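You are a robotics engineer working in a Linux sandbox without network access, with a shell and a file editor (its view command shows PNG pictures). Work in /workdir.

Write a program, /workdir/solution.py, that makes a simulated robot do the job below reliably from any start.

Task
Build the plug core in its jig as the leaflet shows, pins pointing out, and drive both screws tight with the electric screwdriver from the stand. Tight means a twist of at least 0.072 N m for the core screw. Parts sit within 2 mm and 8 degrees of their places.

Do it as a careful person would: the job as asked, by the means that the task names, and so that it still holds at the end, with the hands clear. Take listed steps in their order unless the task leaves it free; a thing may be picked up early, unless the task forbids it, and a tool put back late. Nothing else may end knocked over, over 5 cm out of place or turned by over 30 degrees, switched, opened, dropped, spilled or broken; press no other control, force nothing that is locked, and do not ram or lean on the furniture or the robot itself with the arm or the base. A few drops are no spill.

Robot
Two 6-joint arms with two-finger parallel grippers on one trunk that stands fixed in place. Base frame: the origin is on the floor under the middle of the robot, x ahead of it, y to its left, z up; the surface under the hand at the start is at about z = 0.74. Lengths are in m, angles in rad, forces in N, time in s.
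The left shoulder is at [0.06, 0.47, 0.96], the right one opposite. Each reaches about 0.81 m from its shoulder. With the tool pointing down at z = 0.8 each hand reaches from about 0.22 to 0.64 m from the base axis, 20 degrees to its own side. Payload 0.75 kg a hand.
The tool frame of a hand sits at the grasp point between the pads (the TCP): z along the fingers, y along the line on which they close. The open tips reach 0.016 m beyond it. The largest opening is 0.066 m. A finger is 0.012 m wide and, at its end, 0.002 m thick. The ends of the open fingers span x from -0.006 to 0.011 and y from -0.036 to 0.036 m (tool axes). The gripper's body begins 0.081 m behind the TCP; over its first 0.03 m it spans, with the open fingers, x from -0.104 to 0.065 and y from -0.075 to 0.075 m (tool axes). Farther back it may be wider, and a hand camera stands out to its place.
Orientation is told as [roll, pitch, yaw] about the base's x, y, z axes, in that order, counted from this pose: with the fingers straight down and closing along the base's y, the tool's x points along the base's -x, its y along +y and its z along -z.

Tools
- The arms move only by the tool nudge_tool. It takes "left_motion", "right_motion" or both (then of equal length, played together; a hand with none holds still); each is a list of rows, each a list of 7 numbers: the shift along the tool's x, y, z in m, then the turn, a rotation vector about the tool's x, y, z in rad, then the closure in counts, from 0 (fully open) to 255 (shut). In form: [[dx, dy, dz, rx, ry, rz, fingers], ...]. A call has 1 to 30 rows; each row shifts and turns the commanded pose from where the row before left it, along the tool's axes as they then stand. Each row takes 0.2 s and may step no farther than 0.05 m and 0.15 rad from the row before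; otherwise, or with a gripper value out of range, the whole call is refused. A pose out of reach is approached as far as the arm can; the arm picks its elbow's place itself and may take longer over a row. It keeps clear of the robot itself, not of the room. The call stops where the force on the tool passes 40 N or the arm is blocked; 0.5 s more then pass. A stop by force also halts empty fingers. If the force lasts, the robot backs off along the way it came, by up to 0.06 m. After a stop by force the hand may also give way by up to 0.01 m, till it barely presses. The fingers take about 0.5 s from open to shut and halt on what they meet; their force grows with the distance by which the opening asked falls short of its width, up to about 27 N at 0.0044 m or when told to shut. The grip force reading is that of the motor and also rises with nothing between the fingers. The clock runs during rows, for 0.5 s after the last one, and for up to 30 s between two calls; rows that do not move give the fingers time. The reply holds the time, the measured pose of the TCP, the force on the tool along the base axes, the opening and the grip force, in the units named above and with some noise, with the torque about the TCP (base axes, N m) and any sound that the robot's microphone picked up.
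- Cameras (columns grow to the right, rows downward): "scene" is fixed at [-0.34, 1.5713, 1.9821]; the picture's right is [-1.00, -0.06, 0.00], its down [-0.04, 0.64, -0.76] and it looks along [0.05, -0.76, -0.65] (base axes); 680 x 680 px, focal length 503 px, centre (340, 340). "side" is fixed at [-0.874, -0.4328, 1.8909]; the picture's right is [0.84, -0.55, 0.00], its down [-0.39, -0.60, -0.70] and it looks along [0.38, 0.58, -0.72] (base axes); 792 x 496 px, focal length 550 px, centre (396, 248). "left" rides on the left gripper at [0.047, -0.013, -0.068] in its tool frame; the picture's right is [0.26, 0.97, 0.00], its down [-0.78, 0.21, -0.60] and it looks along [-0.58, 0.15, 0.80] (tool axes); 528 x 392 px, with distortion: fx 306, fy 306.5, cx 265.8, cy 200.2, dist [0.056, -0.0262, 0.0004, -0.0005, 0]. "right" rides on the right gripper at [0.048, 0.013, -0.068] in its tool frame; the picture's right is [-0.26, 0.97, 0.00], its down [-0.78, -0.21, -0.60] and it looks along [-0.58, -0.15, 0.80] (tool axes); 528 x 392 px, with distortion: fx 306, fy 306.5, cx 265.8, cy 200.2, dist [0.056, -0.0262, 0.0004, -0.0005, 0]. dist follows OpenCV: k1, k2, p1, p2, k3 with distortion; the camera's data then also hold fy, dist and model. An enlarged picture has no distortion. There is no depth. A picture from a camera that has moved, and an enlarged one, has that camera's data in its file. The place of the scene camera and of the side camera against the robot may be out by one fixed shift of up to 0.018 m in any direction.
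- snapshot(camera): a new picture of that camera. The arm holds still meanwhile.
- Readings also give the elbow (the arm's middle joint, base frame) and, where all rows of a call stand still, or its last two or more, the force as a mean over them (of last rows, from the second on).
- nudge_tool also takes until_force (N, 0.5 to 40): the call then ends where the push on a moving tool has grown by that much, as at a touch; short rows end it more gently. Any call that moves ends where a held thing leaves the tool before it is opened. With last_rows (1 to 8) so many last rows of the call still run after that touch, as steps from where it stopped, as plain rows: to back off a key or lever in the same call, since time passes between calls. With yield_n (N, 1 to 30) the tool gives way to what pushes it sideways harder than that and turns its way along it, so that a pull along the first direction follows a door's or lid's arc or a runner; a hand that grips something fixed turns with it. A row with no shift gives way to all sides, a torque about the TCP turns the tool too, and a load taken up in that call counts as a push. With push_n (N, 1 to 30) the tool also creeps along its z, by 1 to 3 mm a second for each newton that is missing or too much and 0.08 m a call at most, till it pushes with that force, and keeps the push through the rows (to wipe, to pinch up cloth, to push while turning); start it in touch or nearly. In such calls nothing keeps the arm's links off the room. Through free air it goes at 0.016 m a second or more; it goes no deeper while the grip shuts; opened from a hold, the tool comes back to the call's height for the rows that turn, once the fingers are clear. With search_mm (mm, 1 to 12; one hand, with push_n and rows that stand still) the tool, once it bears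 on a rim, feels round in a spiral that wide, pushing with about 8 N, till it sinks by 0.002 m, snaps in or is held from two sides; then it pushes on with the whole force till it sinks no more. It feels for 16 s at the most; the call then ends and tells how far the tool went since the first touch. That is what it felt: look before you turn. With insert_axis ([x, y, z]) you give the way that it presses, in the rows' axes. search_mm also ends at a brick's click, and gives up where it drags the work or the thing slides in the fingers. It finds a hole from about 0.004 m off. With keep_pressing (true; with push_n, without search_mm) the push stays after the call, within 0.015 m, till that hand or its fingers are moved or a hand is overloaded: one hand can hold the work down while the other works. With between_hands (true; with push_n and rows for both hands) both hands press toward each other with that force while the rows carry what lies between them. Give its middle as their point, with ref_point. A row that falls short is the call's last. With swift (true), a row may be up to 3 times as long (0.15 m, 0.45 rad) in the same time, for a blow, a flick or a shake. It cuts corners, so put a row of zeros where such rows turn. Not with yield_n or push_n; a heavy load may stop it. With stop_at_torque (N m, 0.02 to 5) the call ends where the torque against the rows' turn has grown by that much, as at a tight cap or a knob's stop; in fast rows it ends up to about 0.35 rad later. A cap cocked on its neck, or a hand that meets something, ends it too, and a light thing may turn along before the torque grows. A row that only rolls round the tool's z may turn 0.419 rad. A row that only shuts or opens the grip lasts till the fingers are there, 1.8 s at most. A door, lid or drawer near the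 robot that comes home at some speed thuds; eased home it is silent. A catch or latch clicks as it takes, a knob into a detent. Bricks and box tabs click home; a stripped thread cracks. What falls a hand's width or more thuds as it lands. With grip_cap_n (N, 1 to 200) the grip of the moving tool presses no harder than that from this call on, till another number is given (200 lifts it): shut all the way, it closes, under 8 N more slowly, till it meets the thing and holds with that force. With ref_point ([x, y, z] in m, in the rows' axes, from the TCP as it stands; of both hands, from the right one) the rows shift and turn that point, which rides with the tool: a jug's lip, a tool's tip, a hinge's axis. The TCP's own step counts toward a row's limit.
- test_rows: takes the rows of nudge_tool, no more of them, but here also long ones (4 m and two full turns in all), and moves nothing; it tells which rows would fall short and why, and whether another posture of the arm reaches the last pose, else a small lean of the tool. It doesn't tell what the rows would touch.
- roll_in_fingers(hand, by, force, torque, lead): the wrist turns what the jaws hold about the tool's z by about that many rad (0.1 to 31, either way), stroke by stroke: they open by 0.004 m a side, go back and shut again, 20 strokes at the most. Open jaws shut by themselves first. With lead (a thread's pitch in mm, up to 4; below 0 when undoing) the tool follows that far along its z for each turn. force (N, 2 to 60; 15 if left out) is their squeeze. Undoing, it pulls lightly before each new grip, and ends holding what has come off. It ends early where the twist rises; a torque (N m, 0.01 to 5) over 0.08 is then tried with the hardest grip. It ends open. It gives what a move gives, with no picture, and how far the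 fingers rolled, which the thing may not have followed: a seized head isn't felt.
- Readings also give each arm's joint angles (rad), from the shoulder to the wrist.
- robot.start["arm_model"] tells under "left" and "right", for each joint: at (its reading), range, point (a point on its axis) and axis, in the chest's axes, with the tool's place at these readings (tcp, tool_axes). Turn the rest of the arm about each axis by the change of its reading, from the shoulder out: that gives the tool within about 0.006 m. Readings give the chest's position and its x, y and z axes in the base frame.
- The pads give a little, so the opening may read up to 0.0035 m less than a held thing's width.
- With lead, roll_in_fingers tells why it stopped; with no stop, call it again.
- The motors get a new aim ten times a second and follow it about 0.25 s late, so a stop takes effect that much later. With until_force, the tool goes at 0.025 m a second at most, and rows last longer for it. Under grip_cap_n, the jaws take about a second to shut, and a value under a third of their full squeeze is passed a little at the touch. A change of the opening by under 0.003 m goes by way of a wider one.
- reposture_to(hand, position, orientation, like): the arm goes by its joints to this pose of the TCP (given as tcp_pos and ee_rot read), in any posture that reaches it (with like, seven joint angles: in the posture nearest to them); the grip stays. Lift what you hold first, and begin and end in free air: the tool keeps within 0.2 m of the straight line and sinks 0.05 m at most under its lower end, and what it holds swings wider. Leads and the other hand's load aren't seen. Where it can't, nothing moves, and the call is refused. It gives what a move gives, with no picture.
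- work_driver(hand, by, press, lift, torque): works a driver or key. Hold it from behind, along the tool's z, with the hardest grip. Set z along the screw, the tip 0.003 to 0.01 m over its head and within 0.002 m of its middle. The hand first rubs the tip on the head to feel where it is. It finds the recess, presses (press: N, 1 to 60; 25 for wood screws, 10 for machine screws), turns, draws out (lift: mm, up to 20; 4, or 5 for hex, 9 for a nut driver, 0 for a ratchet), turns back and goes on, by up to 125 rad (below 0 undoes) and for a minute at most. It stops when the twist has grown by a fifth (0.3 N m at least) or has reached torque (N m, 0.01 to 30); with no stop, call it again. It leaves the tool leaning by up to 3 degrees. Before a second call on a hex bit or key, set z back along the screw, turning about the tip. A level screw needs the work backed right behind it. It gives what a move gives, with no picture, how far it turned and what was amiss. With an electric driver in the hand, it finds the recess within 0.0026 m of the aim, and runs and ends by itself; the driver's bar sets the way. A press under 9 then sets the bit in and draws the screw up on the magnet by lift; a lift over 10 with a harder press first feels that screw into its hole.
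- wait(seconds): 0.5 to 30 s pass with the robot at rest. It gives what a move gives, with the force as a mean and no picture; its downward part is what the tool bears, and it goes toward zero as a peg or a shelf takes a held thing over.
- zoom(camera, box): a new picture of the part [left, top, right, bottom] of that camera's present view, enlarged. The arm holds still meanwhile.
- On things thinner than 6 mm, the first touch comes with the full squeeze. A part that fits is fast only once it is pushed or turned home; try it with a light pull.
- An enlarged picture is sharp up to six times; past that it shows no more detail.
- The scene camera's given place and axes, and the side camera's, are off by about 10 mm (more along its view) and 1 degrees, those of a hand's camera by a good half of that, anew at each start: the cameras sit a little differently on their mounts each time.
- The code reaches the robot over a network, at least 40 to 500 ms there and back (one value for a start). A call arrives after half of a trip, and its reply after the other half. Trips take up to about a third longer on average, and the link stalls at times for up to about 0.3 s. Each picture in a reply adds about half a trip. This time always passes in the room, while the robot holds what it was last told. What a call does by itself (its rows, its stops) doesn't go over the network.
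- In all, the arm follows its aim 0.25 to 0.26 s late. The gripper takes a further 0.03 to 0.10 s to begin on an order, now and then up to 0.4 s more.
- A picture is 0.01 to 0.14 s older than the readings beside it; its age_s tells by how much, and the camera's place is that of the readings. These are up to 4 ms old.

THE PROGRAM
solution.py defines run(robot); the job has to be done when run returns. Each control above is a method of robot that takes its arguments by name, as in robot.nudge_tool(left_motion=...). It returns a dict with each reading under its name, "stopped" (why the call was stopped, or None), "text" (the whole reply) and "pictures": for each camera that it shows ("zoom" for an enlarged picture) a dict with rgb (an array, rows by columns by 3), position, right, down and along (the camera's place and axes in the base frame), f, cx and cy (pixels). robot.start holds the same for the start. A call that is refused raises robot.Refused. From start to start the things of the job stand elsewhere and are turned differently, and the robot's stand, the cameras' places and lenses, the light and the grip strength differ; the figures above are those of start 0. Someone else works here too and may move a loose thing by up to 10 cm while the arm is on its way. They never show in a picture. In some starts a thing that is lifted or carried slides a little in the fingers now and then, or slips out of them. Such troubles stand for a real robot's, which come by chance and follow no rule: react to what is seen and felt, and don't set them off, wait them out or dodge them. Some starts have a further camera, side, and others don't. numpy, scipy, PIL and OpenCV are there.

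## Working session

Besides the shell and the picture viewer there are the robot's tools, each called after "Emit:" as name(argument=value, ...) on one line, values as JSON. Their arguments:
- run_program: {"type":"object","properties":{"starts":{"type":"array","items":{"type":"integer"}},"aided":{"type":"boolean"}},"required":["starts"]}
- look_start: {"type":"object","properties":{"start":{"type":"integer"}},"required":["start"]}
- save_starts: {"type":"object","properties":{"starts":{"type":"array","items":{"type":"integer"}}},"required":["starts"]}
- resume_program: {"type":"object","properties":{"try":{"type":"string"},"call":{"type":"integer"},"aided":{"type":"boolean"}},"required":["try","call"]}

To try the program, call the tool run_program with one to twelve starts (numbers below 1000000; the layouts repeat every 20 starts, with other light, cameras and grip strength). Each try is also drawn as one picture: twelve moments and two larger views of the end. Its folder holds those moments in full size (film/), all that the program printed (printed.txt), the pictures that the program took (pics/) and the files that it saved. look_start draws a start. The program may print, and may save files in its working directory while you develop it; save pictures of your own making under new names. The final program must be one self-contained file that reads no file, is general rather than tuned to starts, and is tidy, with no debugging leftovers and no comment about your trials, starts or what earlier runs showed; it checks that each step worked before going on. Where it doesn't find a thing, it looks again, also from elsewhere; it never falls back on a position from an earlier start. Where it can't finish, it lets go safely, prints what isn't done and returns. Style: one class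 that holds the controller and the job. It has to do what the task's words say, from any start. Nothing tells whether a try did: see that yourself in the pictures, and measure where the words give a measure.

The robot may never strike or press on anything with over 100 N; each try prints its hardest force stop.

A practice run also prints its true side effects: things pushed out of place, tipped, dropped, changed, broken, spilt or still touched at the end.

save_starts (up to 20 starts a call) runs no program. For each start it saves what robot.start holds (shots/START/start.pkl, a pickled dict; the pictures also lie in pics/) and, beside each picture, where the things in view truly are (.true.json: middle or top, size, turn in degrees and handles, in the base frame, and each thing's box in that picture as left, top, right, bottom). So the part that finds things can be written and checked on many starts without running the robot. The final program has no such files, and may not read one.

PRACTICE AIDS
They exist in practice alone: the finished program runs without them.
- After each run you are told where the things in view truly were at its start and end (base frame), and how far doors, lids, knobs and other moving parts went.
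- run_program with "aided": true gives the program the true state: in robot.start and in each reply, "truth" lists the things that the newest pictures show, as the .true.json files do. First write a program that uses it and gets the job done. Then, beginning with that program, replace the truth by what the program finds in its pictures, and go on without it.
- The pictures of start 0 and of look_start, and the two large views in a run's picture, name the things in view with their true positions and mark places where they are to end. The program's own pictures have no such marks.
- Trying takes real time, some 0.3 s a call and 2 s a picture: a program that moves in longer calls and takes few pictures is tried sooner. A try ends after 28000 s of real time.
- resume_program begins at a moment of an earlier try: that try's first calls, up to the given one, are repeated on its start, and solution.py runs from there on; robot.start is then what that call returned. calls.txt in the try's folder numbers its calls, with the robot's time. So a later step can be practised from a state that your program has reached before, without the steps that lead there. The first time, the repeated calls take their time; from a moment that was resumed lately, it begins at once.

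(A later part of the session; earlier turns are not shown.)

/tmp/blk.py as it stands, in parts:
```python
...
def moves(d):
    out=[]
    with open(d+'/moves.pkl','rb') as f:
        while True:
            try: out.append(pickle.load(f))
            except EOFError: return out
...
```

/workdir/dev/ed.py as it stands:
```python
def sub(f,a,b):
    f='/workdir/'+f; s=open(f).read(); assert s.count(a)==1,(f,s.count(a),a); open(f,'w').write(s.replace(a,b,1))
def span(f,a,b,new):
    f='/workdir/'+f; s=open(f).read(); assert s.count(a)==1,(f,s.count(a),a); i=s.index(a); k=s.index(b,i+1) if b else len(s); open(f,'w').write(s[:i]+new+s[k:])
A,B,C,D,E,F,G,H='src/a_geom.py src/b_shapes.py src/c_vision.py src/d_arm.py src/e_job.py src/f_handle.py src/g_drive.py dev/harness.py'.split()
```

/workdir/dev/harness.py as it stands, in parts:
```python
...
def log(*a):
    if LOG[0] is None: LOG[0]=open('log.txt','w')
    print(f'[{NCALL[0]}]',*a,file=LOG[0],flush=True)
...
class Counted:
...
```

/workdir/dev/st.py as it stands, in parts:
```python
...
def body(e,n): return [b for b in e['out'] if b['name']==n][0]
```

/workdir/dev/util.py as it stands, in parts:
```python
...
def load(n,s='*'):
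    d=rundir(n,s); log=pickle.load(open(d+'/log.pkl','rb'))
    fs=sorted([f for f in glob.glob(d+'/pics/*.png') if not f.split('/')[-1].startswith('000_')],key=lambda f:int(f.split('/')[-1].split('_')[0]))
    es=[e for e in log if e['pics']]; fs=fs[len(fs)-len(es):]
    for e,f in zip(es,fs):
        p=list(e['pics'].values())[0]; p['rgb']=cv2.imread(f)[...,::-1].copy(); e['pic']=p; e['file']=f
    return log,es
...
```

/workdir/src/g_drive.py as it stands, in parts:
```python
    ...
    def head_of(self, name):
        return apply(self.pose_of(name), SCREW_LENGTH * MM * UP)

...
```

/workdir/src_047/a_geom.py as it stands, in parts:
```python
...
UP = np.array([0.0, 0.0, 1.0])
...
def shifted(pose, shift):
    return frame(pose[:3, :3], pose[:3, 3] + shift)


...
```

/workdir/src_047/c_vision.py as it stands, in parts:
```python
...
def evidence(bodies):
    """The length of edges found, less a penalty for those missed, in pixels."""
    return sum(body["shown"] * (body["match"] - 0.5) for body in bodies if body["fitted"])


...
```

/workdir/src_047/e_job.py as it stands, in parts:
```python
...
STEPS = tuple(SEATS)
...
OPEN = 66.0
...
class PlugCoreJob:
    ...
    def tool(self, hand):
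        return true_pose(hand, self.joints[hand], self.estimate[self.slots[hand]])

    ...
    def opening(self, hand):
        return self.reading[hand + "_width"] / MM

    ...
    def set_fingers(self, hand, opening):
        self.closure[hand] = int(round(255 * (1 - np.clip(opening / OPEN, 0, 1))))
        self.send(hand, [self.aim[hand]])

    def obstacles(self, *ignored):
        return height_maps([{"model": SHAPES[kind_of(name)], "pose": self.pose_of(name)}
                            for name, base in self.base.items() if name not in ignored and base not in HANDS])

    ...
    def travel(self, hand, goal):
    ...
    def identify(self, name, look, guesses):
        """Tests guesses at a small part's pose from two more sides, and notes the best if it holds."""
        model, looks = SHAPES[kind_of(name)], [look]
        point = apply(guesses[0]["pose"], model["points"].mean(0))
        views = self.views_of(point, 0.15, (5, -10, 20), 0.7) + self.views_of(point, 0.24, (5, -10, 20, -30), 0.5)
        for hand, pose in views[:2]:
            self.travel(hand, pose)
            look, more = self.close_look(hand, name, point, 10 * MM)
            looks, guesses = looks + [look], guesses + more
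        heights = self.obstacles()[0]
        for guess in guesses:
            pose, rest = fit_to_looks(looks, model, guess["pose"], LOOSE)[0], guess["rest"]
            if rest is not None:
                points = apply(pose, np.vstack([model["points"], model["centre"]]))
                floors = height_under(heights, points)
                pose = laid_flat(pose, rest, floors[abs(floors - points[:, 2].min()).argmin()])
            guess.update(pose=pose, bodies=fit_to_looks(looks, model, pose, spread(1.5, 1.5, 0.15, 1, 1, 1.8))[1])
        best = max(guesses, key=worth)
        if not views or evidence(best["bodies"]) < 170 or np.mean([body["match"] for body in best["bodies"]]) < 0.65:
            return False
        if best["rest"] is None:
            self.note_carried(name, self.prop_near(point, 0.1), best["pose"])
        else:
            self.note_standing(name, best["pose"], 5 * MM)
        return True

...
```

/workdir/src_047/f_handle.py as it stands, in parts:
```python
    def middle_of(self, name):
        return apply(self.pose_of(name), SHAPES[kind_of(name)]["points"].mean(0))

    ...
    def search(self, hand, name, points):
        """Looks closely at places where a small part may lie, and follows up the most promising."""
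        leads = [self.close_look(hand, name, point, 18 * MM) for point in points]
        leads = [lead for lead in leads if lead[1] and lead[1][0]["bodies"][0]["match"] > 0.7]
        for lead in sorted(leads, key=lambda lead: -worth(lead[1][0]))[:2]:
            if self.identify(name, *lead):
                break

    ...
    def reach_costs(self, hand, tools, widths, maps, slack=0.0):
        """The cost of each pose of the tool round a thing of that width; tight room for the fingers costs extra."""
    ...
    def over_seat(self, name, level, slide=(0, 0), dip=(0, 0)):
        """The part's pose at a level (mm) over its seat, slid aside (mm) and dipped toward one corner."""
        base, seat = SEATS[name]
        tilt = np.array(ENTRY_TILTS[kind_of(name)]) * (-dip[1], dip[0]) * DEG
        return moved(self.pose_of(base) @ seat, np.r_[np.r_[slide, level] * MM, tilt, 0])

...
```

View /workdir/v/m.png

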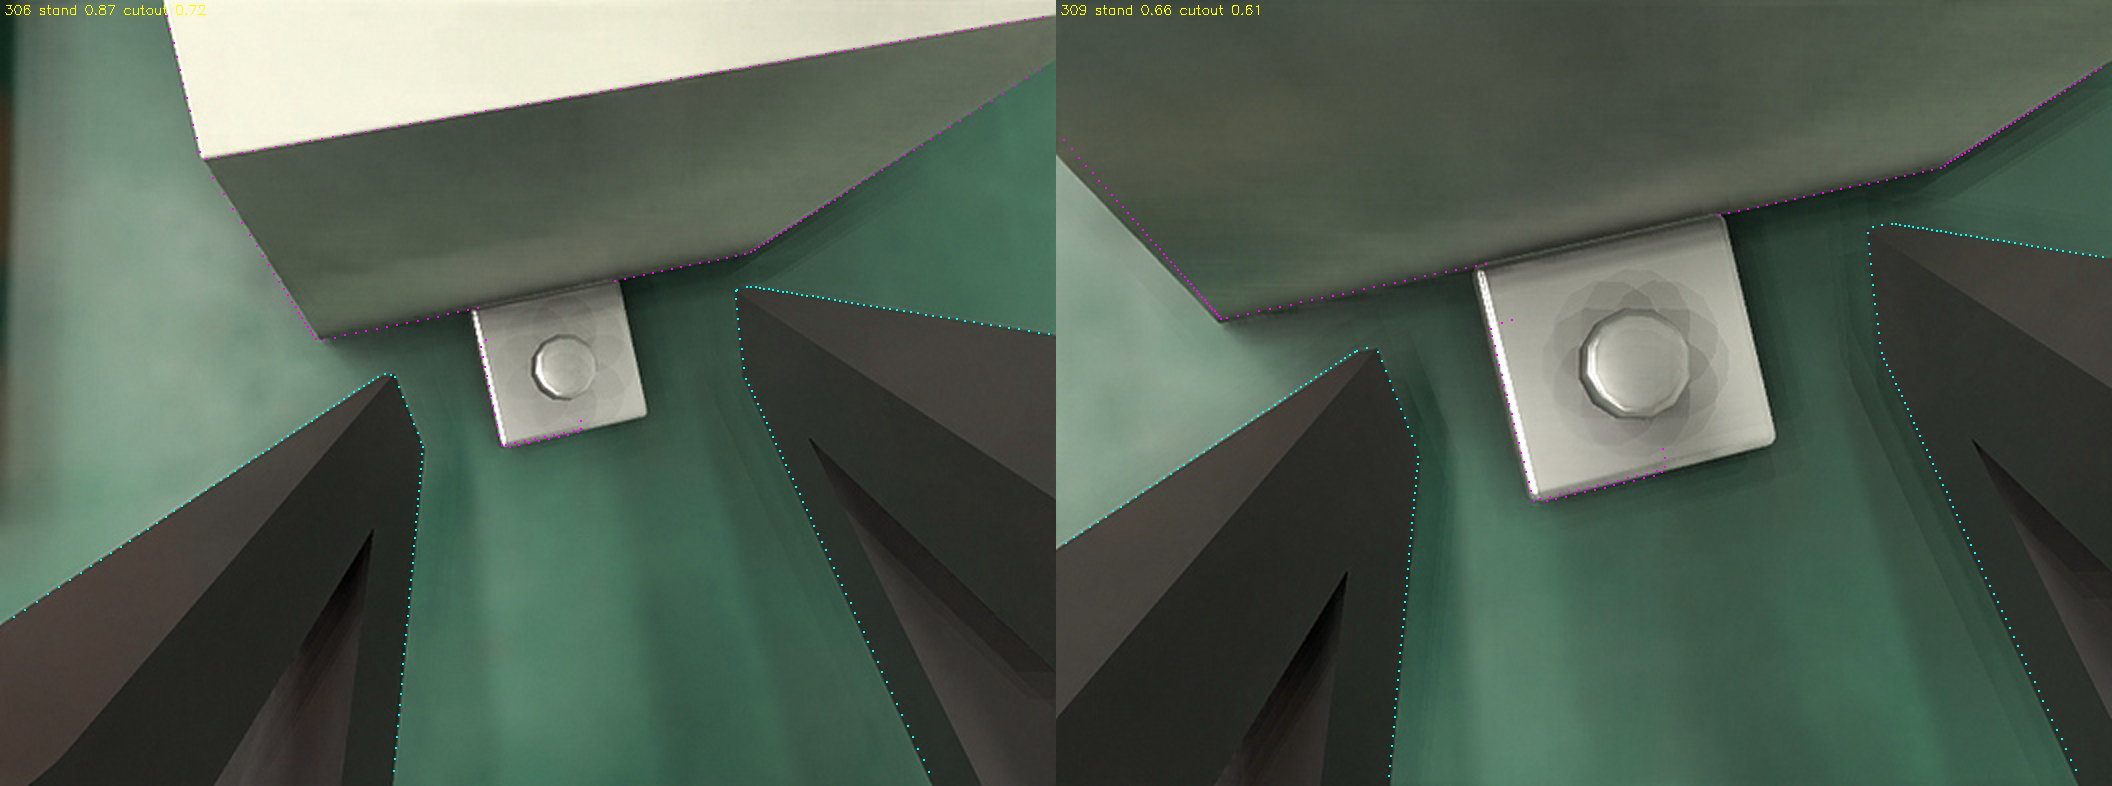

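```bash
cd /workdir; grep -h "IDENT cutout True" runs/04[4-7]*/log.txt | sed -E 's/.*s ([FL][0-9]+) \[.*/\1/' | sort | tr '\n' ' '; echo; cd dev; python - <<'E'
from ed import *
sub(E,'''        if not views or evidence(best["bodies"]) < 170 or np.mean([body["match"] for body in best["bodies"]]) < 0.65:
            return False
''','''        # Corners of the pale fixtures look much like the cutout, so at first it must show in full.
        needed = 400 if name == "cutout" and self.setbacks < 4 else 170
        if not views or evidence(best["bodies"]) < needed or np.mean([body["match"] for body in best["bodies"]]) < 0.65:
            return False
''')
E
cd ..; for r in runs/0{27,30,33,36,44,46,47}*; do grep -B200 "MISHAP.*left the tool" $r/log.txt | grep -E "pinch|MISHAP.*left the" | grep -B1 MISHAP | grep pinch | awk -v r=$r '{print r,$1,$3,$4}' | tr '\n' ' '; grep -q "MISHAP.*left the tool" $r/log.txt && grep -o "FINISHED\|FAILED" $r/log.txt; done; ls -d runs/0{27,30,33,36,44,46,47}* | wc -l; grep -h MISHAP runs/0{33,36,44,46,47}*/log.txt | sed -E 's/.*MISHAP //; s/[0-9.]+/N/g' | cut -c1-70 | sort | uniq -c | sort -rn; cat dev/drop.py
```

```text
F175 F609 F629 F642 F647 F661 F670 F675 F677 F686 F693 F703 F709 F716 F726 F731 F733 F737 F738 F739 F742 F747 F749 F756 F756 F758 F759 F759 F763 F772 F772 F776 F778 F780 F782 F785 F790 F797 F798 F800 F804 F816 F818 F823 F824 F835 L169 
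runs/027_start20 [63] shell 50 runs/027_start20 [170] second fork FAILED
FINISHED
runs/027_start26 [65] shell 50 FAILED
FINISHED
runs/030_start21 [109] shell 50 FAILED
FINISHED
runs/030_start26 [181] second fork runs/030_start26 [539] divider 26 FAILED
FINISHED
runs/033_start36 [95] shell 50 FINISHED
runs/033_start42 [265] divider 26 runs/033_start42 [309] divider 26 runs/033_start42 [620] cutout 12 FINISHED
runs/036_start79 [859] driver 42 FAILED
FINISHED
runs/044_start136 [363] cutout 12 FAILED
FINISHED
68
     13 no hand can get at the carrier
     12 the second screw has not come tight
     12 the driver cannot be made out in its stand
      8 the bit is not in the head of the first screw
      7 the bit has not been pressed firmly into the first screw
      6 the bit has not stayed firmly in the second screw
      5 the fingers missed the cutout
      5 stopped in row N (right hand): the held thing left the tool; the comma
      4 the bit missed the hole of the stand
      3 the second screw is nowhere to be seen
      3 no hand can get at the cutout
      2 there is no room for that grip on the carrier
      2 the divider is not where it was
      2 the cutout is not where it was
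      2 the cover is not where it was
      2 the bit is not in the head of the second screw
      1 there is no room for that grip on the first screw
      1 there is no room for that grip on the cutout
      1 the fingers missed the shell
      1 the fingers missed the first screw
      1 the bit has not been pressed firmly into the second screw
      1 stopped in row N (right hand): the force on the tool passed its limit 
      1 stopped in row N (left hand): the held thing left the tool; the comman
      1 row N (row N: the arm would meet the robot's body; short by N m and N 
      1 no hand can get at the shell
      1 no hand can get at the second screw
class Dropper(Dev):
    """dev only: lets each small part fall once somewhere between its place and the seat"""
    dropped=None
    def insert(s,name,hand,symmetry):
        if s.dropped is None: s.dropped=set(); s.rng=np.random.default_rng(int(abs(s.estimate).sum()*1e6)%99991)
        if name not in s.dropped and s.rng.random()<0.5:
            k=min(1,s.rng.uniform(0.05,1.2)); to=s.over_seat(name,0)[:3,3]+np.r_[s.rng.normal(0,.012,2),0]
            for f in (1,.7,.4,0):
                g=shifted(s.tool(hand),f*k*(to-s.middle_of(name))*(1,1,0)+UP*.012)
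                if np.isfinite(s.reach_costs(hand,g[None],s.opening(hand),s.obstacles())[0]): break
            s.dropped.add(name); s.travel(hand,g); log('DROP',name,s.middle_of(name)*1000); s.set_fingers(hand,OPEN); s.set_fingers(hand,0); raise InterruptedError('dropped '+name)
        s.dropped.add(name)
        return super().insert(name,hand,symmetry)
def run(robot):
    Dropper(Counted(robot)).run()
```

```bash
cd /workdir; cat > dev/slips.py <<'E'
import glob,re,pickle,numpy as np
for d in sorted(glob.glob('/workdir/runs/0[2-9]*')):
    try: L=open(d+'/log.txt').read().split('\n')
    except: continue
    p=None
    for l in L:
        if ' pinch ' in l: p=l
        if 'STOPPED' in l and 'left the tool' in l and p:
            n=int(l[1:l.index(']')]); M=[]
            with open(d+'/moves.pkl','rb') as f:
                try:
                    while 1: M.append(pickle.load(f))
                except EOFError: pass
            n0=int(p[1:p.index(']')]); a=[m for m in M if m['n']<=n0][-1]; b=[m for m in M if m['n']>n and m['hand']==a['hand']][:1]
            print(d[-12:],p.split('pinch')[1],'calls',n-n0,re.search(r'row \d+',l)[0],((b[0]['tool']-a['tool'])[:3,3]*1000).round() if b else '','%.0fs'%(b[0]['t']-a['t']) if b else '')
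E
python dev/slips.py
```

```text
/027_start20  shell 50 49.0 calls 5 row 4 [ 4. -6. 38.] 6s
/027_start20  second fork 22 21.1 calls 5 row 12 [92. 72. 49.] 8s
/027_start25  shell 50 40.6 calls 5 row 1 [-15.  34. -13.] 10s
/027_start26  shell 50 48.8 calls 14 row 1 [  59. -284.   18.] 18s
/030_start21  shell 50 48.2 calls 5 row 11 [ 44. -72.  38.] 10s
/030_start26  second fork 22 21.0 calls 5 row 15 [ 71. 150.  46.] 9s
/030_start26  divider 26 24.8 calls 5 row 12 [ 30. -21.  58.] 9s
/032_start31  divider 26 25.2 calls 5 row 1 [ 1. -1. 39.] 8s
/032_start31  divider 26 24.6 calls 5 row 18 [ 51. 197.  42.] 12s
/032_start44  shell 50 48.8 calls 3 row 1 [ 0.  1. 11.] 6s
/032_start44  first screw 8.6 8.1 calls 5 row 1 [-1. -3. 40.] 9s
/033_start36  shell 50 49.3 calls 5 row 13 [  39. -137.   38.] 9s
/033_start42  divider 26 24.8 calls 5 row 16 [131.  87.  63.] 10s
/033_start42  divider 26 24.8 calls 5 row 16 [21. 43. 45.] 10s
/033_start42  cutout 12 10.7 calls 5 row 15 [  3.  -1. 121.] 9s
/036_start79  driver 42 41.6 calls 120 row 6 [-62. 217.   2.] 135s
044_start136  cutout 12 11.5 calls 14 row 1 [ -4. -55.  38.] 59s
```

```bash
cd /workdir; cat > dev/drop.py <<'E'
class Dropper(Dev):
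    """dev only: lets two things fall once somewhere between their place and the seat"""
    dropped=None; limit=3300
    def maybe_drop(s,name,hand,to):
        if s.dropped is None:
            s.rng=np.random.default_rng(int(abs(s.estimate).sum()*1e6)%99991); s.dropped=set(STEPS)-set(s.rng.choice(STEPS,2,replace=False))|({'driver'} if s.rng.random()<0.6 else set())
        if name not in s.dropped:
            k=s.rng.uniform(0.0,1.0); to=to+np.r_[s.rng.normal(0,.03,2),0]
            for f in (1,.7,.4,0):
                g=shifted(s.tool(hand),f*k*(to-s.middle_of(name))*(1,1,0)+UP*.012)
                if np.isfinite(s.reach_costs(hand,g[None],s.opening(hand),s.obstacles())[0]): break
            s.dropped.add(name); s.travel(hand,g); log('DROP',name,s.middle_of(name)*1000); s.set_fingers(hand,OPEN); s.set_fingers(hand,0); raise InterruptedError('dropped '+name)
    def insert(s,name,hand,symmetry):
        s.maybe_drop(name,hand,s.over_seat(name,0)[:3,3]); return super().insert(name,hand,symmetry)
    def set_bit(s,name,hand,attitude):
        s.maybe_drop('driver',hand,s.head_of(name)); return super().set_bit(name,hand,attitude)
def run(robot):
    Dropper(Counted(robot)).run()
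E
awk 'length>120' src/*.py; ./mk drop
```

```text
(no output)
```

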